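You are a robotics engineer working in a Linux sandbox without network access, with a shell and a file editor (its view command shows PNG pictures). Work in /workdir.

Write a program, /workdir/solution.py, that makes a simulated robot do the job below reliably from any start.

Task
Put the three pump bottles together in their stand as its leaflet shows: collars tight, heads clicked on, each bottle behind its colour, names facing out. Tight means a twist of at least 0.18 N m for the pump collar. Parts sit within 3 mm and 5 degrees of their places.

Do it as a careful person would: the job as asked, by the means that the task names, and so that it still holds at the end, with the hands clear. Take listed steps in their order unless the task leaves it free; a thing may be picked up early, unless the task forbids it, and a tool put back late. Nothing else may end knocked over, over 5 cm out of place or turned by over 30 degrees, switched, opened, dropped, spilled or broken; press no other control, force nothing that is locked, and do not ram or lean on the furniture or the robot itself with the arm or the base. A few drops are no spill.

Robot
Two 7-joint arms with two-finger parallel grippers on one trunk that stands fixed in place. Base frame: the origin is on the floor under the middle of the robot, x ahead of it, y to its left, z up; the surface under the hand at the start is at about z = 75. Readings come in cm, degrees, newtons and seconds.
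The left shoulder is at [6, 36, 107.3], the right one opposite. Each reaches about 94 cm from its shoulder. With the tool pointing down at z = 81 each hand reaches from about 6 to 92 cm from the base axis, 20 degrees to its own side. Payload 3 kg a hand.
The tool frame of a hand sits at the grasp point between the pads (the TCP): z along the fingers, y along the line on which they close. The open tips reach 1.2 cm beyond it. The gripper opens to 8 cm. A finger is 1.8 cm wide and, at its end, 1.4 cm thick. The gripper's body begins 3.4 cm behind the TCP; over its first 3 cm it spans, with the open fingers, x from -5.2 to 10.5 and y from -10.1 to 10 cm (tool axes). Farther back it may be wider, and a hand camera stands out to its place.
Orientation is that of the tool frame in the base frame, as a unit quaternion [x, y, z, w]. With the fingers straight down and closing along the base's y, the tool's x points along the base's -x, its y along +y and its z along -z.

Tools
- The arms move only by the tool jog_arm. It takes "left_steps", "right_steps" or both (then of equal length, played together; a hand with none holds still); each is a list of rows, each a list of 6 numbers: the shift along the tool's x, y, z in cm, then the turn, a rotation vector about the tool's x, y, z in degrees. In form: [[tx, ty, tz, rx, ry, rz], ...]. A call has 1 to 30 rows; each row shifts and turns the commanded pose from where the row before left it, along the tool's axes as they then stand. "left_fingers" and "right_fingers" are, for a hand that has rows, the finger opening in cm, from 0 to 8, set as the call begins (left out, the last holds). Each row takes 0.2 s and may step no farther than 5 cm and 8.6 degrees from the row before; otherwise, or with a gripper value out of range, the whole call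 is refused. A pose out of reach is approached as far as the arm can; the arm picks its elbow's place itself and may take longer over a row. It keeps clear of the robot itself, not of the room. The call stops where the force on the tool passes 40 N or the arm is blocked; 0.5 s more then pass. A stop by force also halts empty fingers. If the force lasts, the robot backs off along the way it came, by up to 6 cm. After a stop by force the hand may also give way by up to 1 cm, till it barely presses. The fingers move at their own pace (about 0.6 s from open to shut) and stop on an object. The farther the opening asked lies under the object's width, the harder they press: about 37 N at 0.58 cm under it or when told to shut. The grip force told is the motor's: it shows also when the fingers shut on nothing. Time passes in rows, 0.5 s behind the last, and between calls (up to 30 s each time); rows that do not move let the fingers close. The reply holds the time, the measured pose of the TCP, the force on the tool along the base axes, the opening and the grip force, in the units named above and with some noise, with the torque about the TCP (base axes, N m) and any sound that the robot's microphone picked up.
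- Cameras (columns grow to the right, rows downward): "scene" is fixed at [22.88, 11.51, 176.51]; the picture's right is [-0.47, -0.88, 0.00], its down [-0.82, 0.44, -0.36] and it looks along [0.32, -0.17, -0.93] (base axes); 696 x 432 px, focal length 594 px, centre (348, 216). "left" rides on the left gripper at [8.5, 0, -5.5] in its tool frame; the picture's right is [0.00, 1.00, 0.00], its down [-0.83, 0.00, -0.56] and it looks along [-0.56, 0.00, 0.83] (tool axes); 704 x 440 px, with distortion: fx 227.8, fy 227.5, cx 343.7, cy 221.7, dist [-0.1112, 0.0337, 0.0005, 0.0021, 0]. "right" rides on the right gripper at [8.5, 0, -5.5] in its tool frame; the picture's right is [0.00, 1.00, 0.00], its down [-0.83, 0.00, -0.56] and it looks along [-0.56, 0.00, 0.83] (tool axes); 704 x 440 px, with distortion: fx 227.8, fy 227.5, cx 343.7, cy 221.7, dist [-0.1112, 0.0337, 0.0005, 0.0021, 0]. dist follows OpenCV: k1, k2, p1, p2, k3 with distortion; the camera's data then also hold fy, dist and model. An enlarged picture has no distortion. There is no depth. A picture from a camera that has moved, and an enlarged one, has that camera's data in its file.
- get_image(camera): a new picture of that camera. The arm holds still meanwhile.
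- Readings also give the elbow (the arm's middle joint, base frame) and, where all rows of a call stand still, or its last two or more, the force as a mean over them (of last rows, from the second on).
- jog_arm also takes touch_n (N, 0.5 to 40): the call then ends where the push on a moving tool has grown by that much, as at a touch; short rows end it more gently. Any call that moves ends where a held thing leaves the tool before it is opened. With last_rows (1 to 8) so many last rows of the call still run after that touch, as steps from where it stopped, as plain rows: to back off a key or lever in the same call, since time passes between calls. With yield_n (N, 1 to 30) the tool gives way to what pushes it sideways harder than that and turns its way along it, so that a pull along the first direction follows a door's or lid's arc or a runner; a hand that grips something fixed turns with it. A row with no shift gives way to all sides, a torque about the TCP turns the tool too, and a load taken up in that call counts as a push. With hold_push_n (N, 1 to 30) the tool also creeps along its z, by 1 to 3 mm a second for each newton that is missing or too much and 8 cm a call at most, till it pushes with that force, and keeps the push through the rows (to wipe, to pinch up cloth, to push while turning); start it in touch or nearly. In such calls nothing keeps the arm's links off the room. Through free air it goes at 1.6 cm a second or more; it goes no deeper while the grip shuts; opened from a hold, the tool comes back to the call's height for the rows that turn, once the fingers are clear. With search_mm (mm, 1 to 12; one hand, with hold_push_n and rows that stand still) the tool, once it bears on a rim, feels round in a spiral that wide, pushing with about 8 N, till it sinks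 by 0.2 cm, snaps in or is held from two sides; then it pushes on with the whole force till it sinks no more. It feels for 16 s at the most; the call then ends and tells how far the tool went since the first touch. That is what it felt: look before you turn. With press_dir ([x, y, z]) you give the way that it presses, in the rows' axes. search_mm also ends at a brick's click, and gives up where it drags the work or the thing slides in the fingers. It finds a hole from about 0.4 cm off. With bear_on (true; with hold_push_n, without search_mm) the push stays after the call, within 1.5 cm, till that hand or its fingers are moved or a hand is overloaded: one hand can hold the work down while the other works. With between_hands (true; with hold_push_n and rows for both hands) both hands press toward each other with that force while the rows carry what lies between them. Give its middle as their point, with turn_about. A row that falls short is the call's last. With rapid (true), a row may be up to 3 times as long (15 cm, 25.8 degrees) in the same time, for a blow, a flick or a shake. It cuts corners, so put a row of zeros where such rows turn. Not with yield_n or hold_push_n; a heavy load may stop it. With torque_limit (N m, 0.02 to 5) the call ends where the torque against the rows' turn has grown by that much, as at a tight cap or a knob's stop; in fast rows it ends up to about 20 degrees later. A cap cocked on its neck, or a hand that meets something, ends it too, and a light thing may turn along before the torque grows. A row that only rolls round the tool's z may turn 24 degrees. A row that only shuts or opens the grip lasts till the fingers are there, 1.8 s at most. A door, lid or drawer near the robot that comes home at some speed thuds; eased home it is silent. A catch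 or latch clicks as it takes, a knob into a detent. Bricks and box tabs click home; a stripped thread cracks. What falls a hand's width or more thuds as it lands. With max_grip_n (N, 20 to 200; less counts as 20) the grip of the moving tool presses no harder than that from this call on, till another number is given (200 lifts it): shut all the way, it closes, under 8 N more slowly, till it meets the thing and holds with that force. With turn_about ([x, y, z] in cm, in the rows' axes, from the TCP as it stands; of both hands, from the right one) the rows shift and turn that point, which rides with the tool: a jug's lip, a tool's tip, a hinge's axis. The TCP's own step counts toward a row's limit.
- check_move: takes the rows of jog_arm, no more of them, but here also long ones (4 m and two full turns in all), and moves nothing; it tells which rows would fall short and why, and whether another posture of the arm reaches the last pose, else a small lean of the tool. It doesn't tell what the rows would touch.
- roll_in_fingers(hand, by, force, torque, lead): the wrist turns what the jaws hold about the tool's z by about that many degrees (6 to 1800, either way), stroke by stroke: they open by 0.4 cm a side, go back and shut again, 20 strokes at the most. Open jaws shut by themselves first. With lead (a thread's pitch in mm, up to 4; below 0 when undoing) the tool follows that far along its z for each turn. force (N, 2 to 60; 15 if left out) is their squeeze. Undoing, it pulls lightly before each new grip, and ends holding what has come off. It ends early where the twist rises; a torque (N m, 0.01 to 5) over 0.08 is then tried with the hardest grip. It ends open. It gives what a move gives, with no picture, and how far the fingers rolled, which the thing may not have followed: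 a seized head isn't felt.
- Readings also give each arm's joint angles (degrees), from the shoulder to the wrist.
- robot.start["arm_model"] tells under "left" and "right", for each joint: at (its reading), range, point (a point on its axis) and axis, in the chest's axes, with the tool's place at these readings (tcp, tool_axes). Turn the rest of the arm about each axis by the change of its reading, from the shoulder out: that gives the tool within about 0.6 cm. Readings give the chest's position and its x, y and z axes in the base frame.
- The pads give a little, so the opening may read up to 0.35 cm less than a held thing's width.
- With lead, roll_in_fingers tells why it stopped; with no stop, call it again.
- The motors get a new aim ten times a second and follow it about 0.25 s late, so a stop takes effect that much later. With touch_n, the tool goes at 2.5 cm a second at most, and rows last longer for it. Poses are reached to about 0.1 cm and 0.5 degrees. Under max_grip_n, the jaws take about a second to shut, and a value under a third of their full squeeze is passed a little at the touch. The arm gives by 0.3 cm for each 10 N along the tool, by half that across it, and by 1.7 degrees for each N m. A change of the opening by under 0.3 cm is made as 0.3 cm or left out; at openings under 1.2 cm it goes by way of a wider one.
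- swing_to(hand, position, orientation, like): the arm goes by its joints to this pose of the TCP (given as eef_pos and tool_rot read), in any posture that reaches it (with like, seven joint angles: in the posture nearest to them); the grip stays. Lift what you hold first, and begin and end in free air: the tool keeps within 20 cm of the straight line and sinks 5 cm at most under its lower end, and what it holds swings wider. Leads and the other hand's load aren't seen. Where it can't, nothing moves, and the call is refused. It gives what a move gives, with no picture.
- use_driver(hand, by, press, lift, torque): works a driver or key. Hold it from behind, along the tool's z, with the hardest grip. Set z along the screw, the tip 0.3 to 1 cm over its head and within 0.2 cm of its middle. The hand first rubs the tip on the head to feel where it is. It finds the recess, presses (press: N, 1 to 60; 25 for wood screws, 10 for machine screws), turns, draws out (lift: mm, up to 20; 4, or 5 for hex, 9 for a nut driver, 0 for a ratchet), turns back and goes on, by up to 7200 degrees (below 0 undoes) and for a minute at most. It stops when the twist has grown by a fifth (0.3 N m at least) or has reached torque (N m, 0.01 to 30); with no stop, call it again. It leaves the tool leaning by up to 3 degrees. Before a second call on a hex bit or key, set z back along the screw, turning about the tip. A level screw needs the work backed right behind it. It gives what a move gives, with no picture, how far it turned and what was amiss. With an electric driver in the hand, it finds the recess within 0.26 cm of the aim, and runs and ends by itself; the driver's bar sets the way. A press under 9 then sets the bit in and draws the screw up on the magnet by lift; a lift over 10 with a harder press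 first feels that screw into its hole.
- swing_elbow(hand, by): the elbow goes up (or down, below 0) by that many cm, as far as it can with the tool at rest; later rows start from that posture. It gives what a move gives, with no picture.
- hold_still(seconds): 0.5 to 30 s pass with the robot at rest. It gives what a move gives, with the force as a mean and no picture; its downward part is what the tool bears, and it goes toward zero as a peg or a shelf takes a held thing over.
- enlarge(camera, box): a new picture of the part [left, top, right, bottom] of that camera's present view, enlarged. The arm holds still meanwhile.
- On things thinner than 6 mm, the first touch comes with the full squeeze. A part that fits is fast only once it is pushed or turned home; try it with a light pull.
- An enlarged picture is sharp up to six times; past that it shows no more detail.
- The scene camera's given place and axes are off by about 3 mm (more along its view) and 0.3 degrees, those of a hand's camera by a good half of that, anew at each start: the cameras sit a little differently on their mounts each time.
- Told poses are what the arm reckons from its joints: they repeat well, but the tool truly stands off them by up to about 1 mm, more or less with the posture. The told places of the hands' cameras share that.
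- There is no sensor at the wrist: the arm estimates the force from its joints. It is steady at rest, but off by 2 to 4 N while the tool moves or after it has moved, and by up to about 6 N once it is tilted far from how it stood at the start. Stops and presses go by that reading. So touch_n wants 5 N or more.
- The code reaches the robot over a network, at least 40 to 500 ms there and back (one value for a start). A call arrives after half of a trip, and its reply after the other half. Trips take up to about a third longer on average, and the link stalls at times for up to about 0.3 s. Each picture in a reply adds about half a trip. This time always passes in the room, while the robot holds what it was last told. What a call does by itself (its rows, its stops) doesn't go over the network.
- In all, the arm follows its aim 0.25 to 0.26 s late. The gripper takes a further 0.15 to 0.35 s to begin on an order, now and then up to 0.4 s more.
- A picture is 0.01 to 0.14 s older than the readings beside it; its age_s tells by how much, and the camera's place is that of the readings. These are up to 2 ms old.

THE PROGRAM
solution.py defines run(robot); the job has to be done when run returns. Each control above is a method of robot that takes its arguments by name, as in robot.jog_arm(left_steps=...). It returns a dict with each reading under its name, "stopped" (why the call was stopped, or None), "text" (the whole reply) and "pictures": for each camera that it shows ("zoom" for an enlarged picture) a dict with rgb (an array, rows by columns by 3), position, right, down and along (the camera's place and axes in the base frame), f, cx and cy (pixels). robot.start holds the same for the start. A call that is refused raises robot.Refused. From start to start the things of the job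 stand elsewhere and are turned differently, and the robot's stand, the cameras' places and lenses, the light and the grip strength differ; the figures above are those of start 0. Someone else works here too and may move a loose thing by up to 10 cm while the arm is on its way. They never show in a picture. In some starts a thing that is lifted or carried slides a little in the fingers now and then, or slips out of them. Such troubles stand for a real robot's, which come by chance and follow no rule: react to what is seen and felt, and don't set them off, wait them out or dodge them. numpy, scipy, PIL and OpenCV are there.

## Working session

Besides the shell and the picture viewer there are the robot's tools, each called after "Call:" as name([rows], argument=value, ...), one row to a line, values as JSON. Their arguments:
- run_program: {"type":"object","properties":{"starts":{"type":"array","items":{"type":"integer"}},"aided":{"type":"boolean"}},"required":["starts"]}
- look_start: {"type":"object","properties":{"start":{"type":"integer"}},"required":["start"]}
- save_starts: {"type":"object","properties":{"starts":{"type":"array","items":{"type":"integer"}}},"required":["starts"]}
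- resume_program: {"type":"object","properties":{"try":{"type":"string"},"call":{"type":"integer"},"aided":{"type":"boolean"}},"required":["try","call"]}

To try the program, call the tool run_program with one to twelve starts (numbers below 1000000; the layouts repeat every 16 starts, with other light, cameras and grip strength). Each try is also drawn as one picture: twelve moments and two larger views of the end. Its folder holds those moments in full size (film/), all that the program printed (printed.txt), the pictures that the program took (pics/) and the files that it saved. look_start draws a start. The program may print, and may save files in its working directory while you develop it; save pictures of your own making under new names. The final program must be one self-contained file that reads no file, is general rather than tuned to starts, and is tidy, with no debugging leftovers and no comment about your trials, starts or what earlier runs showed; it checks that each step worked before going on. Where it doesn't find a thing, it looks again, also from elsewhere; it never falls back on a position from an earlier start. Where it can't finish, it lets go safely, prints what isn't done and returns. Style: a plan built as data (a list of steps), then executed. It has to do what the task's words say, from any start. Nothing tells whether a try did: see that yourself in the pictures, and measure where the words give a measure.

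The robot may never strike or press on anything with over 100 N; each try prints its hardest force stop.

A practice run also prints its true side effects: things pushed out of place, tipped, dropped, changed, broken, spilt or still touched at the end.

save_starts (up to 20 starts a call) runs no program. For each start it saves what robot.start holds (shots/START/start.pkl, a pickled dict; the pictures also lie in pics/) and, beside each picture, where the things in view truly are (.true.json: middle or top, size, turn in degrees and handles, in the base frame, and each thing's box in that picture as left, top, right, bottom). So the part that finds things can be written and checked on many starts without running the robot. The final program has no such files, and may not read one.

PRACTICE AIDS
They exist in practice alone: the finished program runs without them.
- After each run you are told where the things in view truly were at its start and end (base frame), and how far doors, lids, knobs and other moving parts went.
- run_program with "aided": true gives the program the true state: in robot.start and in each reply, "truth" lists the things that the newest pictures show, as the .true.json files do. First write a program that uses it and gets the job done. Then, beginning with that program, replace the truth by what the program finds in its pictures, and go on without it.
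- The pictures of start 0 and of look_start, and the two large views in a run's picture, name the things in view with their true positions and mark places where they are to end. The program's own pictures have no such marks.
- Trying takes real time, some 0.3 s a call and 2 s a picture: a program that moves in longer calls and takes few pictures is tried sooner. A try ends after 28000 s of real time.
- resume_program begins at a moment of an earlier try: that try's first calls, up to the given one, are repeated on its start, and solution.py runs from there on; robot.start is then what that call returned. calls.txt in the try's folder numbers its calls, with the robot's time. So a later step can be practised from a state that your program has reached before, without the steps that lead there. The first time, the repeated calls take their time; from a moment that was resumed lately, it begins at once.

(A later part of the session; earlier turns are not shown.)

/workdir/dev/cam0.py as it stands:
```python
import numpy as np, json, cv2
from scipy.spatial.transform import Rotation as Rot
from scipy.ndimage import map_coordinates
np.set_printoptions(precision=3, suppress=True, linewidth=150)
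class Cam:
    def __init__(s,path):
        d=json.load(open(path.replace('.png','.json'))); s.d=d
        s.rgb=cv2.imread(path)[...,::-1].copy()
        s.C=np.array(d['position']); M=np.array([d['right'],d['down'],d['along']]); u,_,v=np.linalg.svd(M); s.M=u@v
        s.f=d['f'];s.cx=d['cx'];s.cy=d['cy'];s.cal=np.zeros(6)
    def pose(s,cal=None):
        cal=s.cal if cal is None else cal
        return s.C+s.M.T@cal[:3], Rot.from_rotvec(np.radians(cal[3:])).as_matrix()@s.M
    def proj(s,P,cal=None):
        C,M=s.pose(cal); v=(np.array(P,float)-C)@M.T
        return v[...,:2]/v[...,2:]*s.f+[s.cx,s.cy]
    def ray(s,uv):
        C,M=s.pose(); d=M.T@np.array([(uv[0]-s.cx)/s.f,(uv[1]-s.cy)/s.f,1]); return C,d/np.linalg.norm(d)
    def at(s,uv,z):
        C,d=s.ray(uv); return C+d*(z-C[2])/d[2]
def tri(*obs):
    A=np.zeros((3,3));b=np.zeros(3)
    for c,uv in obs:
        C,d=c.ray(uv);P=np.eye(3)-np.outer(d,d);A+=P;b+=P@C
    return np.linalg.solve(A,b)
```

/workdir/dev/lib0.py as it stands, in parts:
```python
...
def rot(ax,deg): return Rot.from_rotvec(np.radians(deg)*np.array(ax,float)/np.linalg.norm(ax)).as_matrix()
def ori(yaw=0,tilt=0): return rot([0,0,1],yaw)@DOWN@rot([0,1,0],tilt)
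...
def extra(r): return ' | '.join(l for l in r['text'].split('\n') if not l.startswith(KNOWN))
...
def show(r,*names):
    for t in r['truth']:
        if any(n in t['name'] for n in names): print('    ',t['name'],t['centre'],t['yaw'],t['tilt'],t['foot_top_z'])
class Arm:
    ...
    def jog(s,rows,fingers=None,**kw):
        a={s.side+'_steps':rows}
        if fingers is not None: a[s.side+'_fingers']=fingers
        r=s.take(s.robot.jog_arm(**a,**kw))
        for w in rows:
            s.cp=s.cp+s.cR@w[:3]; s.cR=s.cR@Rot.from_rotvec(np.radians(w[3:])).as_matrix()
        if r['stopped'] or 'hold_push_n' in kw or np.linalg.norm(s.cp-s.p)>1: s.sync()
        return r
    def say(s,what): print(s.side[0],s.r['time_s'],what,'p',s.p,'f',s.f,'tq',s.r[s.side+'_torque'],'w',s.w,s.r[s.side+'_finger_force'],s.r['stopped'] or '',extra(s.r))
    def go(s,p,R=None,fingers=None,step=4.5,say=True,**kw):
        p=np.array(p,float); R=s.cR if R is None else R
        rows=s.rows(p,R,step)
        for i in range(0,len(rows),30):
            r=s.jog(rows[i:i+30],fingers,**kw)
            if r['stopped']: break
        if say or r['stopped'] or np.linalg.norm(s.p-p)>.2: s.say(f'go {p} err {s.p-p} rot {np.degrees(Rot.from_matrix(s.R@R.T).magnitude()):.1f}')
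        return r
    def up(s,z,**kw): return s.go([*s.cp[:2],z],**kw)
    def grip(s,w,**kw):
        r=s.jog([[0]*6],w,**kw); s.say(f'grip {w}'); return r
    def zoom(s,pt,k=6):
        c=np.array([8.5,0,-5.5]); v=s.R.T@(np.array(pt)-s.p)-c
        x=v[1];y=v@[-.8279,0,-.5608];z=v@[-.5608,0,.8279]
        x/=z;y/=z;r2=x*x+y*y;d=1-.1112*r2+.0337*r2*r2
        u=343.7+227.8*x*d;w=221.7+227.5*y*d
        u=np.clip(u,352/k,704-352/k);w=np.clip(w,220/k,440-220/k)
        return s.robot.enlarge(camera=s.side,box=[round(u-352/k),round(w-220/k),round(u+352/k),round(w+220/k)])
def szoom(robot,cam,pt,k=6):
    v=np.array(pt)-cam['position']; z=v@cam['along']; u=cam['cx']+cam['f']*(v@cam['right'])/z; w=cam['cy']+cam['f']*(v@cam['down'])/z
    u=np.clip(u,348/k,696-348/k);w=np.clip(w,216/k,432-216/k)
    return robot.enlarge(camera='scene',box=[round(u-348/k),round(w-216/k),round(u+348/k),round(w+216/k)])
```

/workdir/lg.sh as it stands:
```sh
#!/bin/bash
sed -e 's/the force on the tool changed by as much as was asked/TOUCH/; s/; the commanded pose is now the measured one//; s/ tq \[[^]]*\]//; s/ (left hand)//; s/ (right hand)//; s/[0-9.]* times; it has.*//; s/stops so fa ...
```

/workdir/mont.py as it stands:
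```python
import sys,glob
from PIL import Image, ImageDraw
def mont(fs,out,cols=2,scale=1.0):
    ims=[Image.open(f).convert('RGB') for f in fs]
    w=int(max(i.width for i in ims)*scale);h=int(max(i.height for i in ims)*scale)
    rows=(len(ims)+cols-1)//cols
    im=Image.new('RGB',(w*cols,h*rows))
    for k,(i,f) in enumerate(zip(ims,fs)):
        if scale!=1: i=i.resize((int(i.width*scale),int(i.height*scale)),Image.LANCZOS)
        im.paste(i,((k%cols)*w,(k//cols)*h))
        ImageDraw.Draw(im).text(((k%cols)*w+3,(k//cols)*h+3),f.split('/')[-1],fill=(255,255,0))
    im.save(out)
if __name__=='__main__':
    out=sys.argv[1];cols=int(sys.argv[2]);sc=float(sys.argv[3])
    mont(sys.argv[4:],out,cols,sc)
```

Call:
resume_program(try="008_start2", call=72, aided=true)

```text
start 2: the program ran to its end; ended at 205 s after 14 calls; force stops 0; side effects: none; picture: runs/009_start2/film.png
truly, at the start (base frame, cm): refill bottle middle [61.0, 13.5, 82.4], turned -90.0 degrees; pump chamber middle [61.0, -21.5, 82.5], turned -90.0 degrees; pump spring middle [41.4, 16.6, 77.7], turned -12.0 degrees; pump piston middle [41.1, 26.8, 78.3], turned 110.0 degrees; refill bottle middle [61.0, 21.9, 82.4], turned -86.0 degrees; pump chamber middle [61.0, -29.0, 82.5], turned -90.0 degrees; pump spring middle [52.2, 34.6, 77.7], turned 128.0 degrees; pump piston middle [36.4, 0.7, 78.3], turned -17.0 degrees; refill bottle middle [61.0, 30.3, 82.4], turned -93.0 degrees; pump chamber middle [61.0, -36.5, 82.5], turned -90.0 degrees; pump spring middle [40.1, 35.1, 77.7], turned -55.0 degrees; pump piston middle [53.8, 13.3, 78.3], turned 70.0 degrees; drip tray middle [42.3, -1.3, 77.0], turned 98.0 degrees; name strip middle [38.5, 21.0, 77.6],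 turned -90.0 degrees; pump collar middle [51.8, -23.3, 77.6], turned -93.0 degrees; pump head middle [42.1, -21.5, 77.2], turned -90.0 degrees
truly, at the end (base frame, cm): refill bottle middle [58.7, 3.4, 83.2], turned -94.0 degrees; pump chamber middle [58.7, 3.4, 84.3], turned -93.0 degrees; pump spring middle [41.4, 16.6, 77.7], turned -12.0 degrees; pump piston middle [41.1, 26.8, 78.3], turned 110.0 degrees; refill bottle middle [58.7, -3.9, 83.2], turned -90.0 degrees; pump chamber middle [61.0, -29.0, 82.5], turned -90.0 degrees; pump spring middle [58.8, 3.5, 87.9], turned 123.0 degrees; pump piston middle [36.4, 0.7, 78.3], turned -17.0 degrees; refill bottle middle [58.6, -11.5, 83.2], turned -90.0 degrees; pump chamber middle [61.0, -36.5, 82.5], turned -90.0 degrees; pump spring middle [40.1, 35.1, 77.7], turned -55.0 degrees; pump piston middle [58.7, 3.4, 91.5], turned 69.0 degrees; drip tray middle [42.3, -1.3, 77.0], turned 98.0 degrees; name strip middle [38.5, 21.0, 77.6], turned -90.0 degrees; pump collar middle [58.7, 3.4, 89.6], turned -103.0 degrees; pump head middle [42.1, -21.5, 77.2], turned -90.0 degrees
```

```bash
cd /workdir; ./lg.sh $(ls -d runs/* | tail -1)/log.txt 600
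```

```text
r 113.5 grip 4.4 p [58.92 3.43 90.54] f [-0.4 1.9 0.6] w 4.43 0.0 
r 114.4 go [58.8 3.5 91.2] err [ 0. 0.01 -0.08] rot 0.0 p [58.8 3.51 91.12] f [ 0.4 0.4 -0.7] w 4.43 0.0 
r 116.2 grip 0 p [58.75 3.52 91.2 ] f [-0.2 0.3 0. ] w 3.38 28.0 
r 134.3 roll p [58.71 3.41 91.12] f [ 0.1 1.4 -0.6] w 5.21 0.0 fingers rolled: 180.0 | strokes: 3
: [[1.0, 0.0, 0.0], [0.0, 1.0, 0.0], [0.0, 0.0, 1.0]]
fingers rolled: 180.0
strokes: 3 [37.0, 29.1, -0.2, 102.2, 0.0, 48.2, 36.9]
[([58.7, 3.4, 83.2], -93.0, 0, [77.0, 89.4]), ([58.7, 3.3, 84.3], -92.0, 0, [78.0, 90.6]), ([58.8, 3.3, 87.9], 125.0, 0, [86.4, 89.4]), ([58.7, 3.3, 91.5], 70.0, 1, [89.4, 93.6]), ([58.7, 3.4, 90.0], 87.0, 0, [88.7, 91.4])]
r 153.1 roll p [58.78 3.33 90.96] f [-0.8 2.9 0.2] w 5.21 0.1 fingers rolled: 180.0 | strokes: 3
: [[1.0, 0.0, 0.0], [0.0, 1.0, 0.0], [0.0, 0.0, 1.0]]
fingers rolled: 180.0
strokes: 3 [36.9, 29.2, -0.3, 102.5, 0.4, 47.8, 36.8]
[([58.7, 3.4, 83.2], -94.0, 0, [77.0, 89.4]), ([58.7, 3.4, 84.3], -93.0, 0, [78.0, 90.6]), ([58.8, 3.4, 87.9], 124.0, 0, [86.4, 89.4]), ([58.7, 3.4, 91.5], 69.0, 1, [89.4, 93.6]), ([58.7, 3.4, 89.9], -92.0, 0, [88.5, 91.3])]
r 172.0 roll p [58.75 3.32 90.83] f [0.3 2.7 0.4] w 5.21 0.1 fingers rolled: 180.0 | strokes: 3
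: [[1.0, 0.0, 0.0], [0.0, 1.0, 0.0], [0.0, 0.0, 1.0]]
fingers rolled: 180.0
strokes: 3 [36.7, 29.1, 0.0, 102.7, 0.4, 47.3, 36.6]
[([58.7, 3.4, 83.2], -94.0, 0, [77.0, 89.4]), ([58.7, 3.4, 84.3], -93.0, 0, [78.0, 90.6]), ([58.8, 3.3, 87.9], 123.0, 0, [86.4, 89.4]), ([58.7, 3.4, 91.5], 69.0, 1, [89.4, 93.6]), ([58.7, 3.4, 89.7], 88.0, 0, [88.3, 91.1])]
r 190.8 roll p [58.71 3.21 90.66] f [1.4 1.8 0.1] w 5.21 0.1 fingers rolled: 180.0 | strokes: 3
: [[1.0, 0.0, 0.0], [0.0, 1.0, 0.0], [0.0, 0.0, 1.0]]
fingers rolled: 180.0
strokes: 3 [36.0, 29.0, 0.6, 103.3, 0.0, 46.6, 36.8]
[([58.7, 3.4, 83.2], -94.0, 0, [77.0, 89.4]), ([58.7, 3.4, 84.3], -93.0, 0, [78.0, 90.6]), ([58.8, 3.4, 87.9], 123.0, 0, [86.4, 89.4]), ([58.7, 3.4, 91.5], 68.0, 1, [89.4, 93.6]), ([58.7, 3.4, 89.6], -92.0, 0, [88.2, 90.9])]
r 205.1 roll p [58.69 3.2 90.66] f [0. 1.8 0.4] w 5.22 0.1 the twist at the wrist rose to the torque asked for fingers rolled: 18.0 | strokes: 2 | stopped: the twist at the wrist rose to the torque asked for
: [[1.0, 0.0, 0.0], [0.0, 1.0, 0.0], [0.0, 0.0, 1.0]]
fingers rolled: 18.0
strokes: 2
stopped: the twist at the wrist rose to the torque asked for [40.3, 29.1, -4.1, 103.3, 3.2, 46.8, 64.2]
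[([58.7, 3.4, 83.2], -94.0, 0, [77.0, 89.4]), ([58.7, 3.4, 84.3], -93.0, 0, [78.0, 90.6]), ([58.8, 3.5, 87.9], 123.0, 0, [86.4, 89.4]), ([58.7, 3.4, 91.5], 69.0, 1, [89.4, 93.6]), ([58.7, 3.4, 89.6], -103.0, 0, [88.2, 90.9])]
```

```bash
cd /workdir; tail -6 runs/009_start2/calls.txt; cat > dev/e3.py <<'E'
def run(robot):
    r=robot.hold_still(seconds=.5); robot.start.update(r)
    R=Arm(robot,'right'); 
    R.go([58.75,3.4,90.6],ori(30)); R.grip(0)
    for k in range(34):
        R.jog([[0,0,0,0,0,2]]+[[0]*6]*2)
        t=R.r['truth']
        print(k,'yaw',round(np.degrees(np.arctan2(-R.R[0,1],R.R[1,1])),1),R.r['right_torque'],R.f,R.r['stopped'],extra(R.r),[(x['yaw']) for x in t if abs(x['centre'][0]-58.8)<1 and abs(x['centre'][1]-3.5)<1 and x['name'][-3:] in('tle','lar')],[x['centre'][:2] for x in t if 'bottle' in x['name']][2])
E
cat dev/lib0.py dev/e3.py > solution.py
```

```text
81 172.0 s roll_in_fingers
82 172.2 s get_image
83 190.8 s roll_in_fingers
84 191.0 s get_image
85 205.1 s roll_in_fingers
86 205.2 s get_image
```

Call:
resume_program(try="009_start2", call=84, aided=true)

```text
start 2: the program ran to its end; ended at 239 s after 37 calls; force stops 0; side effects: pb collar0 is still touched; picture: runs/010_start2/film.png
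truly, at the start (base frame, cm): refill bottle middle [61.0, 13.5, 82.4], turned -90.0 degrees; pump chamber middle [61.0, -21.5, 82.5], turned -90.0 degrees; pump spring middle [41.4, 16.6, 77.7], turned -12.0 degrees; pump piston middle [41.1, 26.8, 78.3], turned 110.0 degrees; refill bottle middle [61.0, 21.9, 82.4], turned -86.0 degrees; pump chamber middle [61.0, -29.0, 82.5], turned -90.0 degrees; pump spring middle [52.2, 34.6, 77.7], turned 128.0 degrees; pump piston middle [36.4, 0.7, 78.3], turned -17.0 degrees; refill bottle middle [61.0, 30.3, 82.4], turned -93.0 degrees; pump chamber middle [61.0, -36.5, 82.5], turned -90.0 degrees; pump spring middle [40.1, 35.1, 77.7], turned -55.0 degrees; pump piston middle [53.8, 13.3, 78.3], turned 70.0 degrees; drip tray middle [42.3, -1.3, 77.0], turned 98.0 degrees; name strip middle [38.5, 21.0, 77.6], turned -90.0 degrees; pump collar middle [51.8, -23.3, 77.6], turned -93.0 degrees; pump head middle [42.1, -21.5, 77.2], turned -90.0 degrees
truly, at the end (base frame, cm): refill bottle middle [58.7, 3.4, 83.2], turned -95.0 degrees; pump spring middle [41.4, 16.6, 77.7], turned -12.0 degrees; pump piston middle [41.1, 26.8, 78.3], turned 110.0 degrees; refill bottle middle [58.7, -3.9, 83.2], turned -90.0 degrees; pump chamber middle [61.0, -29.0, 82.5], turned -90.0 degrees; pump piston middle [36.4, 0.7, 78.3], turned -17.0 degrees; refill bottle middle [58.6, -11.5, 83.2], turned -90.0 degrees; pump chamber middle [61.0, -36.5, 82.5], turned -90.0 degrees; pump spring middle [40.1, 35.1, 77.7], turned -55.0 degrees; pump piston middle [58.7, 3.5, 91.5], turned 65.0 degrees; drip tray middle [42.3, -1.3, 77.0], turned 98.0 degrees; name strip middle [38.5, 21.0, 77.6], turned -90.0 degrees; pump collar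 middle [58.7, 3.5, 89.6], turned -113.0 degrees; pump head middle [42.1, -21.5, 77.2], turned -90.0 degrees; pump collar middle [52.0, -29.0, 77.6], turned -90.0 degrees; pump head middle [42.1, -29.0, 77.2], turned -90.0 degrees
```

```bash
cd /workdir; ./lg.sh $(ls -d runs/* | tail -1)/log.txt 200
```

```text
r 193.7 go [58.75 3.4 90.6 ] err [0.03 0.02 0.01] rot 0.3 p [58.78 3.42 90.61] f [-1.4 1.8 -0.5] w 5.21 0.0 
r 195.5 grip 0 p [58.76 3.47 90.59] f [-0.8 0.7 -0.5] w 3.4 28.2 
0 yaw 28.0 [-0.05, -0.04, -0.06] [-0.5 1.3 0.3] None [-94.0, -94.0] [58.6, -11.5]
1 yaw 26.2 [-0.2, -0.09, 0.02] [-1.1 1.6 0.2] None [-94.0, -96.0] [58.6, -11.5]
2 yaw 24.4 [-0.12, -0.05, 0.05] [-0.3 1.1 -0.1] None [-94.0, -98.0] [58.6, -11.5]
3 yaw 22.1 [-0.15, -0.2, 0.09] [-2. 1.9 1. ] None [-94.0, -100.0] [58.6, -11.5]
4 yaw 20.0 [-0.23, -0.2, 0.12] [-2.2 2. 1.5] None [-95.0, -102.0] [58.6, -11.5]
5 yaw 18.2 [-0.2, 0.02, 0.14] [0.1 1.4 0. ] None [-95.0, -104.0] [58.6, -11.5]
6 yaw 16.4 [-0.16, 0.1, 0.16] [ 0.5 1. -0.5] None [-95.0, -106.0] [58.6, -11.5]
7 yaw 14.8 [-0.16, -0.05, 0.22] [-0.4 0.9 0. ] None [-95.0, -107.0] [58.6, -11.5]
8 yaw 12.6 [-0.19, 0.14, 0.26] [1. 0.9 0.4] None [-95.0, -108.0] [58.6, -11.5]
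9 yaw 10.7 [-0.1, 0.05, 0.23] [-0.6 -0.1 0.4] None [-95.0, -108.0] [58.6, -11.5]
10 yaw 8.3 [-0.04, 0.11, 0.22] [ 0.1 -0.4 1.1] None [-95.0, -108.0] [58.6, -11.5]
11 yaw 6.7 [-0.37, 0.06, 0.22] [1.4 0.5 1.5] None [-95.0, -109.0] [58.6, -11.5]
12 yaw 4.5 [-0.1, -0.08, 0.14] [-0.2 0.5 0.7] None [-95.0, -109.0] [58.6, -11.5]
13 yaw 2.5 [-0.13, 0.03, 0.17] [0.7 0.7 0.6] None [-95.0, -109.0] [58.6, -11.5]
14 yaw 0.3 [-0.15, 0.03, 0.07] [ 0. 0.8 -0.1] None [-95.0, -109.0] [58.6, -11.5]
15 yaw -1.6 [-0.35, -0.09, 0.16] [-0.5 1.9 1. ] None [-95.0, -109.0] [58.6, -11.5]
16 yaw -3.6 [-0.22, -0.01, 0.23] [0.4 1.2 0. ] None [-95.0, -109.0] [58.6, -11.5]
17 yaw -5.3 [-0.36, -0.13, 0.23] [0.1 0.3 1. ] None [-95.0, -109.0] [58.6, -11.5]
18 yaw -7.5 [-0.12, 0.07, 0.3] [ 1.2 1. -1.3] None [-95.0, -110.0] [58.6, -11.5]
19 yaw -9.3 [-0.17, 0.15, 0.39] [ 1.4 1. -1.1] None [-95.0, -111.0] [58.6, -11.5]
20 yaw -11.4 [-0.21, 0.06, 0.42] [ 0.6 -1.2 -0.4] None [-95.0, -112.0] [58.6, -11.5]
21 yaw -13.3 [-0.26, 0.08, 0.39] [-2.1 -0.2 0.2] None [-95.0, -112.0] [58.6, -11.5]
22 yaw -15.2 [-0.26, -0.08, 0.31] [-1.4 1.6 -0.4] None [-95.0, -112.0] [58.6, -11.5]
23 yaw -17.2 [0.02, -0.07, 0.34] [-1.9 0.3 0.5] None [-95.0, -112.0] [58.6, -11.5]
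24 yaw -19.3 [0.05, 0.07, 0.32] [-0.5 -0.3 0.3] None [-95.0, -113.0] [58.6, -11.5]
25 yaw -21.5 [0.03, 0.08, 0.28] [-0.4 -0.4 0.8] None [-95.0, -113.0] [58.6, -11.5]
26 yaw -23.4 [-0.07, 0.14, 0.28] [ 0.4 -1.3 1.1] None [-95.0, -113.0] [58.6, -11.5]
27 yaw -25.4 [-0.21, -0.01, 0.24] [-0.7 0.4 0.8] None [-95.0, -113.0] [58.6, -11.5]
28 yaw -27.4 [-0.07, -0.09, 0.2] [-0.7 0.1 0.2] None [-95.0, -113.0] [58.6, -11.5]
29 yaw -29.5 [0.03, -0.04, 0.26] [-0.7 -0.3 0.5] None [-95.0, -113.0] [58.6, -11.5]
30 yaw -31.6 [-0.18, -0.09, 0.22] [-1. 1.1 0.1] None [-95.0, -113.0] [58.6, -11.5]
31 yaw -33.6 [-0.25, -0.07, 0.2] [-0.6 1.6 -0.1] None [-95.0, -113.0] [58.6, -11.5]
32 yaw -35.7 [-0.13, -0.08, 0.2] [-1.2 0.6 0.7] None [-95.0, -113.0] [58.6, -11.5]
33 yaw -37.3 [-0.1, 0.03, 0.28] [-0.3 0.7 0.1] None [-95.0, -113.0] [58.6, -11.5]
```

```bash
cd /workdir; tail -1 runs/010_start2/calls.txt; cat > dev/e3.py <<'E'
def at(r): print('   ',[(x['name'][-6:],x['centre'],x['yaw'],x['tilt']) for x in r['truth'] if abs(x['centre'][0]-58.8)<2 and abs(x['centre'][1]-3.5)<1])
def run(robot):
    r=robot.hold_still(seconds=.5); robot.start.update(r)
    R=Arm(robot,'right'); B=[58.8,3.5]
    R.grip(4.4); at(robot.get_image(camera='scene'))
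    R.go([*B,90.6],ori(0)); R.grip(0); R.go([*B,90.6],ori(4.5)); R.grip(4.4); R.up(98); at(R.zoom([*B,91],4))
    R.go([42.1,-21.5,98],ori(),fingers=4); R.up(85); R.zoom([41,-21.5,78],4); R.up(78.3); R.grip(0); R.up(98); show(R.zoom(R.p-[0,0,1],4),'head')
    R.go([*B,98]); R.up(96.3); at(R.zoom(R.p-[0,0,1],4))
    for k in range(16):
        R.jog([[0,0,.15,0,0,0]]+[[0]*6]*2); R.say(k); at(R.r)
        if R.f[2]>30: break
    R.grip(4); R.up(99);  at(R.zoom([*B,93],4)); robot.get_image(camera='scene')
E
cat dev/lib0.py dev/e3.py > solution.py
```

```text
121 238.4 s jog_arm
```

Call:
resume_program(try="010_start2", call=121, aided=true)

```text
start 2: the program ran to its end; ended at 286 s after 39 calls; force stops 0; side effects: none; picture: runs/011_start2/film.png
truly, at the start (base frame, cm): refill bottle middle [61.0, 13.5, 82.4], turned -90.0 degrees; pump chamber middle [61.0, -21.5, 82.5], turned -90.0 degrees; pump spring middle [41.4, 16.6, 77.7], turned -12.0 degrees; pump piston middle [41.1, 26.8, 78.3], turned 110.0 degrees; refill bottle middle [61.0, 21.9, 82.4], turned -86.0 degrees; pump chamber middle [61.0, -29.0, 82.5], turned -90.0 degrees; pump spring middle [52.2, 34.6, 77.7], turned 128.0 degrees; pump piston middle [36.4, 0.7, 78.3], turned -17.0 degrees; refill bottle middle [61.0, 30.3, 82.4], turned -93.0 degrees; pump chamber middle [61.0, -36.5, 82.5], turned -90.0 degrees; pump spring middle [40.1, 35.1, 77.7], turned -55.0 degrees; pump piston middle [53.8, 13.3, 78.3], turned 70.0 degrees; drip tray middle [42.3, -1.3, 77.0], turned 98.0 degrees; name strip middle [38.5, 21.0, 77.6], turned -90.0 degrees; pump collar middle [51.8, -23.3, 77.6], turned -93.0 degrees; pump head middle [42.1, -21.5, 77.2], turned -90.0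 degrees
truly, at the end (base frame, cm): refill bottle middle [58.8, 3.4, 83.2], turned -90.0 degrees; pump spring middle [41.4, 16.6, 77.7], turned -11.0 degrees; pump piston middle [41.1, 26.8, 78.3], turned 110.0 degrees; refill bottle middle [58.7, -3.9, 83.2], turned -90.0 degrees; pump chamber middle [61.0, -29.0, 82.5], turned -90.0 degrees; pump piston middle [36.4, 0.7, 78.3], turned -17.0 degrees; refill bottle middle [58.6, -11.5, 83.2], turned -90.0 degrees; pump chamber middle [61.0, -36.5, 82.5], turned -90.0 degrees; pump spring middle [40.1, 35.1, 77.7], turned -55.0 degrees; pump piston middle [58.8, 3.4, 91.5], turned 70.0 degrees; drip tray middle [42.3, -1.3, 77.0], turned 99.0 degrees; name strip middle [38.5, 21.0, 77.6], turned -90.0 degrees; pump collar middle [58.8, 3.4, 89.6], turned -108.0 degrees; pump head middle [65.9, -3.5, 77.2], turned -138.0 degrees; pump collar middle [52.0, -29.0, 77.6], turned -90.0 degrees; pump head middle [42.2, -29.0, 77.2], turned -90.0 degrees
```

```bash
cd /workdir; ./lg.sh $(ls -d runs/* | tail -1)/log.txt 260 | grep -v ' go '
```

```text
r 240.9 grip 4.4 p [58.7 3.44 90.6 ] f [-0.4 1. 0. ] w 4.43 0.0 
 [('bottle', [58.7, 3.4, 83.2], -94.0, 0), ('piston', [58.7, 3.4, 91.5], 65.0, 1), ('collar', [58.7, 3.4, 89.6], -113.0, 0)]
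r 244.6 grip 0 p [58.84 3.47 90.6 ] f [-0.3 2. 0.3] w 3.36 27.9 
r 246.7 grip 4.4 p [58.85 3.47 90.6 ] f [-0.6 2. 0.3] w 4.35 0.0 
 [('bottle', [58.7, 3.4, 83.2], -89.0, 0), ('piston', [58.7, 3.4, 91.5], 71.0, 1), ('collar', [58.7, 3.4, 89.6], -107.0, 0)]
r 256.4 grip 0 p [ 41.55 -21.5 78.12] f [-8.7 -2.5 3.7] w 0.87 27.9 
 pump head [42.6, -21.4, 97.1] -91.0 3 [96.0, 98.3]
 pump head [42.2, -29.0, 77.2] -90.0 0 [76.2, 78.3]
 [('bottle', [58.7, 3.4, 83.2], -89.0, 0), ('piston', [58.8, 3.4, 91.5], 71.0, 1), ('collar', [58.7, 3.4, 89.6], -107.0, 0), ('p head', [59.5, 3.5, 95.5], -91.0, 3)]
r 262.8 0 p [58.87 3.46 96.17] f [0.5 0.9 0.5] w 0.87 28.3 
 [('bottle', [58.7, 3.4, 83.2], -89.0, 0), ('piston', [58.8, 3.4, 91.5], 71.0, 1), ('collar', [58.7, 3.4, 89.6], -107.0, 0), ('p head', [59.5, 3.5, 95.4], -91.0, 3)]
r 264.1 1 p [58.88 3.46 95.97] f [0.5 2. 1. ] w 0.87 28.0 
 [('bottle', [58.7, 3.4, 83.2], -89.0, 0), ('piston', [58.8, 3.4, 91.5], 71.0, 1), ('collar', [58.7, 3.4, 89.6], -107.0, 0), ('p head', [59.5, 3.5, 95.2], -91.0, 3)]
r 265.4 2 p [58.88 3.48 95.85] f [0.5 1.9 0.7] w 0.87 28.0 
 [('bottle', [58.7, 3.4, 83.2], -89.0, 0), ('piston', [58.8, 3.4, 91.5], 71.0, 1), ('collar', [58.7, 3.4, 89.6], -107.0, 0), ('p head', [59.5, 3.5, 95.1], -91.0, 3)]
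r 266.6 3 p [58.87 3.5 95.74] f [0.2 1.7 2. ] w 0.87 27.7 
 [('bottle', [58.7, 3.4, 83.2], -89.0, 0), ('piston', [58.8, 3.4, 91.5], 71.0, 1), ('collar', [58.7, 3.4, 89.6], -107.0, 0), ('p head', [59.5, 3.6, 94.9], -91.0, 2)]
r 267.9 4 p [58.85 3.5 95.53] f [0.8 1.6 1.9] w 0.87 28.3 
 [('bottle', [58.7, 3.4, 83.2], -89.0, 0), ('piston', [58.8, 3.4, 91.5], 71.0, 1), ('collar', [58.7, 3.4, 89.6], -107.0, 0), ('p head', [59.5, 3.6, 94.7], -91.0, 2)]
r 269.2 5 p [58.86 3.49 95.42] f [-0.4 1.1 1.1] w 0.87 27.4 
 [('bottle', [58.7, 3.4, 83.2], -89.0, 0), ('piston', [58.8, 3.4, 91.5], 71.0, 1), ('collar', [58.7, 3.4, 89.6], -107.0, 0), ('p head', [59.5, 3.6, 94.6], -91.0, 2)]
r 270.4 6 p [58.87 3.49 95.21] f [0.1 1.7 0.4] w 0.87 28.0 
 [('bottle', [58.7, 3.4, 83.2], -89.0, 0), ('piston', [58.8, 3.4, 91.5], 71.0, 1), ('collar', [58.7, 3.4, 89.6], -107.0, 0), ('p head', [59.5, 3.6, 94.4], -91.0, 2)]
r 271.7 7 p [58.86 3.49 95.11] f [-0.1 1.2 -0.2] w 0.87 28.0 
 [('bottle', [58.7, 3.4, 83.2], -89.0, 0), ('piston', [58.8, 3.4, 91.5], 71.0, 1), ('collar', [58.7, 3.4, 89.6], -107.0, 0), ('p head', [59.5, 3.6, 94.3], -91.0, 2)]
r 273.0 8 p [58.86 3.51 94.93] f [ 0.7 2. -0.3] w 0.87 27.6 
 [('bottle', [58.7, 3.4, 83.2], -89.0, 0), ('piston', [58.8, 3.4, 91.5], 71.0, 1), ('collar', [58.7, 3.4, 89.6], -107.0, 0), ('p head', [59.5, 3.6, 94.1], -91.0, 2)]
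r 274.2 9 p [58.87 3.52 94.91] f [0.5 2.1 1.7] w 0.87 27.7 
 [('bottle', [58.7, 3.4, 83.2], -89.0, 0), ('piston', [58.8, 3.4, 91.5], 71.0, 1), ('collar', [58.7, 3.4, 89.6], -107.0, 0), ('p head', [59.5, 3.6, 94.1], -91.0, 2)]
r 275.5 10 p [58.87 3.52 94.9 ] f [0.2 1.8 4.3] w 0.87 27.8 
 [('bottle', [58.7, 3.4, 83.2], -89.0, 0), ('piston', [58.8, 3.4, 91.5], 71.0, 1), ('collar', [58.8, 3.4, 89.6], -107.0, 0), ('p head', [59.6, 3.6, 94.1], -91.0, 2)]
r 276.8 11 p [58.9 3.52 94.85] f [0.4 1.5 7.4] w 0.87 28.0 
 [('bottle', [58.7, 3.4, 83.2], -89.0, 0), ('piston', [58.8, 3.4, 91.5], 71.0, 1), ('collar', [58.7, 3.4, 89.6], -107.0, 0), ('p head', [59.6, 3.6, 94.1], -91.0, 2)]
r 278.0 12 p [58.88 3.5 94.82] f [0.4 2.1 8.9] w 0.87 28.1 
 [('bottle', [58.7, 3.4, 83.2], -89.0, 0), ('piston', [58.8, 3.4, 91.5], 71.0, 0), ('collar', [58.7, 3.4, 89.6], -107.0, 0), ('p head', [59.6, 3.6, 94.0], -91.0, 2)]
r 279.3 13 p [58.88 3.49 94.81] f [ 0.5 2. 10.6] w 0.87 28.5 
 [('bottle', [58.7, 3.4, 83.2], -89.0, 0), ('piston', [58.8, 3.4, 91.5], 71.0, 0), ('collar', [58.7, 3.4, 89.5], -107.0, 0), ('p head', [59.6, 3.6, 94.0], -91.0, 2)]
r 280.5 14 p [58.9 3.5 94.8] f [-0.3 1.4 14.2] w 0.87 28.2 
 [('bottle', [58.8, 3.4, 83.2], -89.0, 0), ('piston', [58.8, 3.4, 91.5], 71.0, 0), ('collar', [58.8, 3.4, 89.5], -107.0, 0), ('p head', [59.6, 3.6, 94.0], -90.0, 2)]
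r 281.8 15 p [58.92 3.52 94.8 ] f [-0.7 1.2 16. ] w 0.87 28.2 
 [('bottle', [58.8, 3.4, 83.2], -89.0, 0), ('piston', [58.8, 3.4, 91.5], 71.0, 0), ('collar', [58.8, 3.4, 89.5], -107.0, 0), ('p head', [59.6, 3.6, 94.0], -90.0, 2)]
r 283.9 grip 4 p [58.91 3.5 94.82] f [0. 2.8 0.3] w 3.97 0.1 heard: thud
 [('bottle', [58.8, 3.4, 83.2], -90.0, 0), ('piston', [58.8, 3.4, 91.5], 70.0, 1), ('collar', [58.8, 3.4, 89.6], -108.0, 0)]
```

```bash
cd /workdir; sed -n 122,131p runs/011_start2/calls.txt | tr '\n' ';'; cat > dev/e3.py <<'E'
def at(r): return [(x['name'][-6:],x['centre'],x['yaw'],x['tilt']) for x in r['truth'] if abs(x['centre'][0]-58.8)<2 and abs(x['centre'][1]-3.5)<1 and x['name'][-4:] in ('head','ston')]
def run(robot):
    r=robot.hold_still(seconds=.5); robot.start.update(r)
    R=Arm(robot,'right'); B=[58.8,3.45]
    R.go([43.5,-21.5,98],ori(),fingers=4); R.up(85); R.zoom([42,-21.5,78],4); R.up(78.3); R.grip(0); R.up(98); show(R.zoom(R.p-[0,0,1],4),'head')
    R.go([*B,98]); R.up(96.0); print(at(R.zoom(R.p-[0,0,1],4)))
    for k in range(22):
        R.jog([[0,0,.15,0,0,0]]+[[0]*6]*2); print(R.p,R.f,extra(R.r),at(R.r))
        if R.f[2]>30: break
    R.grip(4); R.up(99);  print(at(R.zoom([*B,93],4))); robot.get_image(camera='scene')
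E
cat dev/lib0.py dev/e3.py > solution.py
```

```text
122 239.6 s hold_still;123 240.9 s jog_arm;124 241.1 s get_image;125 242.8 s jog_arm;126 244.6 s jog_arm;127 245.4 s jog_arm;128 246.7 s jog_arm;129 248.5 s jog_arm;130 248.7 s enlarge;131 251.6 s jog_arm;
```

Call:
resume_program(try="011_start2", call=130, aided=true)

```text
start 2: the program ran to its end; ended at 295 s after 37 calls; force stops 0; side effects: none; picture: runs/012_start2/film.png
truly, at the start (base frame, cm): refill bottle middle [61.0, 13.5, 82.4], turned -90.0 degrees; pump chamber middle [61.0, -21.5, 82.5], turned -90.0 degrees; pump spring middle [41.4, 16.6, 77.7], turned -12.0 degrees; pump piston middle [41.1, 26.8, 78.3], turned 110.0 degrees; refill bottle middle [61.0, 21.9, 82.4], turned -86.0 degrees; pump chamber middle [61.0, -29.0, 82.5], turned -90.0 degrees; pump spring middle [52.2, 34.6, 77.7], turned 128.0 degrees; pump piston middle [36.4, 0.7, 78.3], turned -17.0 degrees; refill bottle middle [61.0, 30.3, 82.4], turned -93.0 degrees; pump chamber middle [61.0, -36.5, 82.5], turned -90.0 degrees; pump spring middle [40.1, 35.1, 77.7], turned -55.0 degrees; pump piston middle [53.8, 13.3, 78.3], turned 70.0 degrees; drip tray middle [42.3, -1.3, 77.0], turned 98.0 degrees; name strip middle [38.5, 21.0, 77.6], turned -90.0 degrees; pump collar middle [51.8, -23.3, 77.6], turned -93.0 degrees; pump head middle [42.1, -21.5, 77.2], turned -90.0 degrees
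truly, at the end (base frame, cm): refill bottle middle [58.7, 3.5, 83.2], turned -90.0 degrees; pump spring middle [41.4, 16.6, 77.7], turned -12.0 degrees; pump piston middle [41.1, 26.8, 78.3], turned 110.0 degrees; refill bottle middle [58.7, -3.9, 83.2], turned -90.0 degrees; pump chamber middle [61.0, -29.0, 82.5], turned -90.0 degrees; pump piston middle [36.4, 0.7, 78.3], turned -17.0 degrees; refill bottle middle [58.6, -11.5, 83.2], turned -90.0 degrees; pump chamber middle [61.0, -36.5, 82.5], turned -90.0 degrees; pump spring middle [40.1, 35.1, 77.7], turned -55.0 degrees; pump piston middle [58.8, 3.5, 91.5], turned 70.0 degrees; drip tray middle [42.3, -1.3, 77.0], turned 98.0 degrees; name strip middle [38.5, 21.0, 77.6], turned -90.0 degrees; pump collar middle [58.7, 3.5, 89.6], turned -108.0 degrees; pump head middle [57.5, 3.6, 93.6], turned -90.0 degrees; pump collar middle [52.0, -29.0, 77.6], turned -90.0 degrees; pump head middle [42.1, -29.0, 77.2], turned -90.0 degrees
```

```bash
cd /workdir; D=$(ls -d runs/* | tail -1); ./lg.sh $D/log.txt 260 | grep -v ' go '; python3 mont.py v/a.png 4 0.5 $(ls $D/pics/*zoom.png | tail -4)
```

```text
r 255.9 grip 0 p [ 43.38 -21.5 78.27] f [-1. 2.4 -0.3] w 2.49 28.1 
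 pump head [42.3, -21.4, 97.0] -90.0 1 [95.9, 98.1]
 pump head [42.1, -29.0, 77.2] -90.0 0 [76.2, 78.3]
[('piston', [58.7, 3.4, 91.5], 71.0, 1), ('p head', [57.5, 3.6, 95.0], -90.0, 1)]
[58.77 3.45 95.91] [0.8 1.5 0.4] [('piston', [58.7, 3.4, 91.5], 71.0, 1), ('p head', [57.5, 3.6, 94.9], -90.0, 1)]
[58.76 3.48 95.74] [0.8 1.4 0.8] [('piston', [58.7, 3.4, 91.5], 71.0, 1), ('p head', [57.5, 3.6, 94.7], -90.0, 1)]
[58.78 3.48 95.62] [0.2 1.2 0.5] [('piston', [58.8, 3.4, 91.5], 71.0, 1), ('p head', [57.5, 3.6, 94.6], -90.0, 1)]
[58.76 3.49 95.52] [0.7 2.6 2.5] [('piston', [58.8, 3.5, 91.5], 70.0, 2), ('p head', [57.5, 3.6, 94.5], -90.0, 1)]
[58.77 3.49 95.43] [1. 2. 3.5] [('piston', [58.8, 3.5, 91.5], 70.0, 2), ('p head', [57.5, 3.6, 94.4], -90.0, 1)]
[58.78 3.5 95.36] [0.9 2.5 5. ] [('piston', [58.8, 3.5, 91.5], 70.0, 3), ('p head', [57.5, 3.6, 94.3], -90.0, 1)]
[58.81 3.52 95.26] [-0.1 2.4 6. ] [('piston', [58.9, 3.5, 91.5], 70.0, 3), ('p head', [57.6, 3.6, 94.2], -90.0, 1)]
[58.78 3.5 95.21] [0.2 2.9 7. ] [('piston', [58.8, 3.5, 91.5], 70.0, 3), ('p head', [57.5, 3.6, 94.2], -90.0, 1)]
[58.82 3.51 95.14] [-0.5 3.8 9.1] [('piston', [58.9, 3.5, 91.5], 70.0, 4), ('p head', [57.6, 3.6, 94.1], -90.0, 1)]
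[58.81 3.52 95.11] [0.3 2.9 9.7] [('piston', [58.9, 3.5, 91.5], 70.0, 4), ('p head', [57.6, 3.6, 94.1], -90.0, 1)]
[58.81 3.53 95.06] [-0.7 1.8 10.7] [('piston', [58.9, 3.5, 91.5], 70.0, 4), ('p head', [57.6, 3.6, 94.0], -90.0, 1)]
[58.84 3.53 94.99] [-1.4 2.2 13.7] [('piston', [58.9, 3.5, 91.4], 70.0, 5), ('p head', [57.6, 3.6, 94.0], -90.0, 1)]
[58.86 3.56 94.95] [-1.7 1.9 15.4] [('piston', [58.9, 3.6, 91.4], 70.0, 5), ('p head', [57.6, 3.7, 93.9], -90.0, 1)]
[58.83 3.53 94.58] [-0.7 1.6 13.1] heard: snap [('piston', [58.9, 3.5, 91.4], 70.0, 4), ('p head', [57.6, 3.6, 93.6], -90.0, 1)]
[58.84 3.55 94.57] [-1.3 1.3 15.4] [('piston', [58.9, 3.5, 91.4], 70.0, 4), ('p head', [57.6, 3.6, 93.6], -90.0, 1)]
[58.85 3.57 94.57] [-1.6 0.8 17.1] [('piston', [58.9, 3.6, 91.4], 70.0, 4), ('p head', [57.6, 3.7, 93.6], -90.0, 1)]
[58.89 3.57 94.56] [-2.8 1.3 20.3] [('piston', [58.9, 3.6, 91.4], 70.0, 4), ('p head', [57.6, 3.7, 93.6], -90.0, 1)]
[58.87 3.58 94.56] [-2.3 0.8 21.8] [('piston', [58.9, 3.6, 91.4], 70.0, 4), ('p head', [57.6, 3.7, 93.6], -90.0, 1)]
[58.89 3.57 94.55] [-3.1 1.1 25.1] [('piston', [58.9, 3.6, 91.4], 70.0, 4), ('p head', [57.6, 3.7, 93.6], -90.0, 1)]
[58.9 3.61 94.54] [-2.5 -0.3 26.5] [('piston', [58.9, 3.6, 91.4], 70.0, 5), ('p head', [57.7, 3.7, 93.6], -90.0, 0)]
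[59. 3.64 94.48] [-2.7 1.3 28.6] [('piston', [58.9, 3.6, 91.4], 70.0, 5), ('p head', [57.7, 3.7, 93.6], -90.0, 3)]
[58.99 3.64 94.47] [-2.4 1.5 29.9] [('piston', [58.9, 3.6, 91.4], 70.0, 5), ('p head', [57.7, 3.7, 93.6], -90.0, 3)]
r 293.0 grip 4 p [59.01 3.63 94.53] f [0.5 0.7 0.4] w 4.01 0.0 
[('piston', [58.8, 3.5, 91.5], 70.0, 3), ('p head', [57.5, 3.6, 93.6], -90.0, 2)]
```

View /workdir/v/a.png

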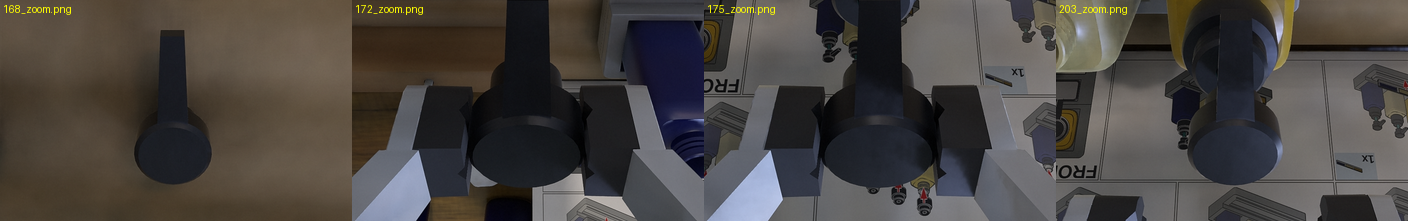

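```bash
cd /workdir; cat > dev/e4.py <<'E'
def run(robot):
    L=Arm(robot,'left');R=Arm(robot,'right'); sc=robot.start['pictures']['scene']
    print(sc['position'])
    R.go([45,-36,115],ori())
    p=np.array([55,15,100.]); d=sc['position']-p; 
    y=d/np.linalg.norm(d); z=np.array([0,0,-1.]); z-=y*(y@z); z/=np.linalg.norm(z); o=np.column_stack([np.cross(y,z),y,z])
    p=p+o@[0,0,6]
    L.go(p,o,fingers=1); szoom(robot,sc,p+o@[2,0,-6],3); szoom(robot,sc,p+o@[2,0,-13],1.5); print(L.p,L.R.tolist())
    o=o@rot([0,0,1],90)
    L.go(p,o,fingers=1); szoom(robot,sc,p+o@[0,0,-6],3); szoom(robot,sc,p+o@[0,0,-2],6); print(L.p,L.R.tolist())
E
cat dev/lib0.py dev/e4.py > solution.py
```

```text
(no output)
```

Call:
run_program(starts=[8], aided=true)

```text
start 8: the program ran to its end; ended at 10 s after 7 calls; force stops 0; side effects: none; picture: runs/013_start8/film.png
truly, at the start (base frame, cm): refill bottle middle [71.0, 8.5, 82.4], turned -90.0 degrees; pump chamber middle [71.0, -26.5, 82.5], turned -90.0 degrees; pump spring middle [52.2, -12.5, 77.7], turned -170.0 degrees; pump piston middle [75.2, -4.9, 78.3], turned 146.0 degrees; refill bottle middle [71.0, 16.9, 82.4], turned -86.0 degrees; pump chamber middle [71.0, -34.0, 82.5], turned -90.0 degrees; pump spring middle [45.6, -5.3, 77.7], turned 37.0 degrees; pump piston middle [44.9, 16.7, 78.3], turned 88.0 degrees; refill bottle middle [71.0, 25.3, 82.4], turned -93.0 degrees; pump chamber middle [71.0, -41.5, 82.5], turned -90.0 degrees; pump spring middle [63.9, 27.8, 77.7], turned 42.0 degrees; pump piston middle [51.5, 22.4, 78.3], turned 129.0 degrees; drip tray middle [56.3, -13.0, 77.0], turned -86.0 degrees; name strip middle [48.5, 16.0, 77.6], turned -90.0 degrees; pump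 collar middle [62.0, -26.5, 77.6], turned -90.0 degrees; pump head middle [52.1, -26.5, 77.2], turned -90.0 degrees
truly, at the end (base frame, cm): refill bottle middle [71.0, 8.5, 82.4], turned -90.0 degrees; pump chamber middle [71.0, -26.5, 82.5], turned -90.0 degrees; pump spring middle [52.2, -12.5, 77.7], turned -170.0 degrees; pump piston middle [75.2, -4.9, 78.3], turned 146.0 degrees; refill bottle middle [71.0, 16.9, 82.4], turned -86.0 degrees; pump chamber middle [71.0, -34.0, 82.5], turned -90.0 degrees; pump spring middle [45.6, -5.3, 77.7], turned 37.0 degrees; pump piston middle [44.9, 16.7, 78.3], turned 88.0 degrees; refill bottle middle [71.0, 25.3, 82.4], turned -93.0 degrees; pump chamber middle [71.0, -41.5, 82.5], turned -90.0 degrees; pump spring middle [63.9, 27.8, 77.7], turned 42.0 degrees; pump piston middle [51.5, 22.4, 78.3], turned 129.0 degrees; drip tray middle [56.3, -13.0, 77.0], turned -86.0 degrees; name strip middle [48.5, 16.0, 77.6], turned -90.0 degrees; pump collar middle [62.0, -26.5, 77.6], turned -90.0 degrees; pump head middle [52.1, -26.5, 77.2], turned -90.0 degrees
```

```bash
cd /workdir; D=$(ls -d runs/* | tail -1); ./lg.sh $D/log.txt 360; python3 - <<E
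import sys,glob,re; sys.path.insert(0,'dev')
from cam0 import *
L=[l for l in open('$D/log.txt') if '[[' in l]
poses=[]
for l in L:
    a,b=l.split('] [[');poses.append((np.array(a.strip('[').split(),float),np.array(eval('[['+b))))
out=[]
for k,f in enumerate(sorted(glob.glob('$D/pics/*zoom.png'))):
    c=Cam(f);p,R=poses[k//2];im=c.rgb[...,::-1].copy();ax=0 if k<2 else 1
    def P(a,z):
        v=np.zeros(3);v[ax]=a;v[2]=z;return tuple(int(round(t)) for t in c.proj(p+R@v))
    st=1 if k==3 else 2 if k!=1 else 4
    for a in range(-12,13,st):
        for z in range(-28,3,st):
            cv2.circle(im,P(a,z),1,(0,0,255) if a==0 or z==0 else (0,255,0),-1)
    out.append(im)
cv2.imwrite('v/a.png',np.vstack([np.hstack(out[:2]),np.hstack(out[2:])]))
E
```

```text
[ 35.17 74.89 110.23]
r 1.8 go [ 45. -36. 115.] err [-0.02 0.04 0.01] rot 0.3 p [ 44.98 -35.96 115.01] f [ 1.2 0.2 -0.9] w 8.0 0.1 
l 4.1 go [54.7 15.91 94.08] err [-0.09 0.02 0.1 ] rot 0.3 p [54.61 15.93 94.18] f [ 0.8 0.7 -0.8] w 1.05 0.0 
[54.61 15.93 94.18] [[-0.9496996951921209, -0.30915284223840656, -0.04995006594497447], [-0.3131595748300341, 0.9381718331902357, 0.14752861451509927], [0.0012528544467326694, 0.15575022165116606, -0.987795676651476]]
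l 8.9 go [54.7 15.91 94.08] err [-0.04 0.04 0.07] rot 0.2 p [54.66 15.95 94.15] f [ 1.1 0. -0.8] w 1.05 0.0 
[54.66 15.95 94.15] [[-0.3092726318682693, 0.94940955998101, -0.05451537942580148], [0.937088028784888, 0.3140161415256992, 0.15251193123610107], [0.1619149946278204, -0.0039179430798830656, -0.9867969316109043]]
```

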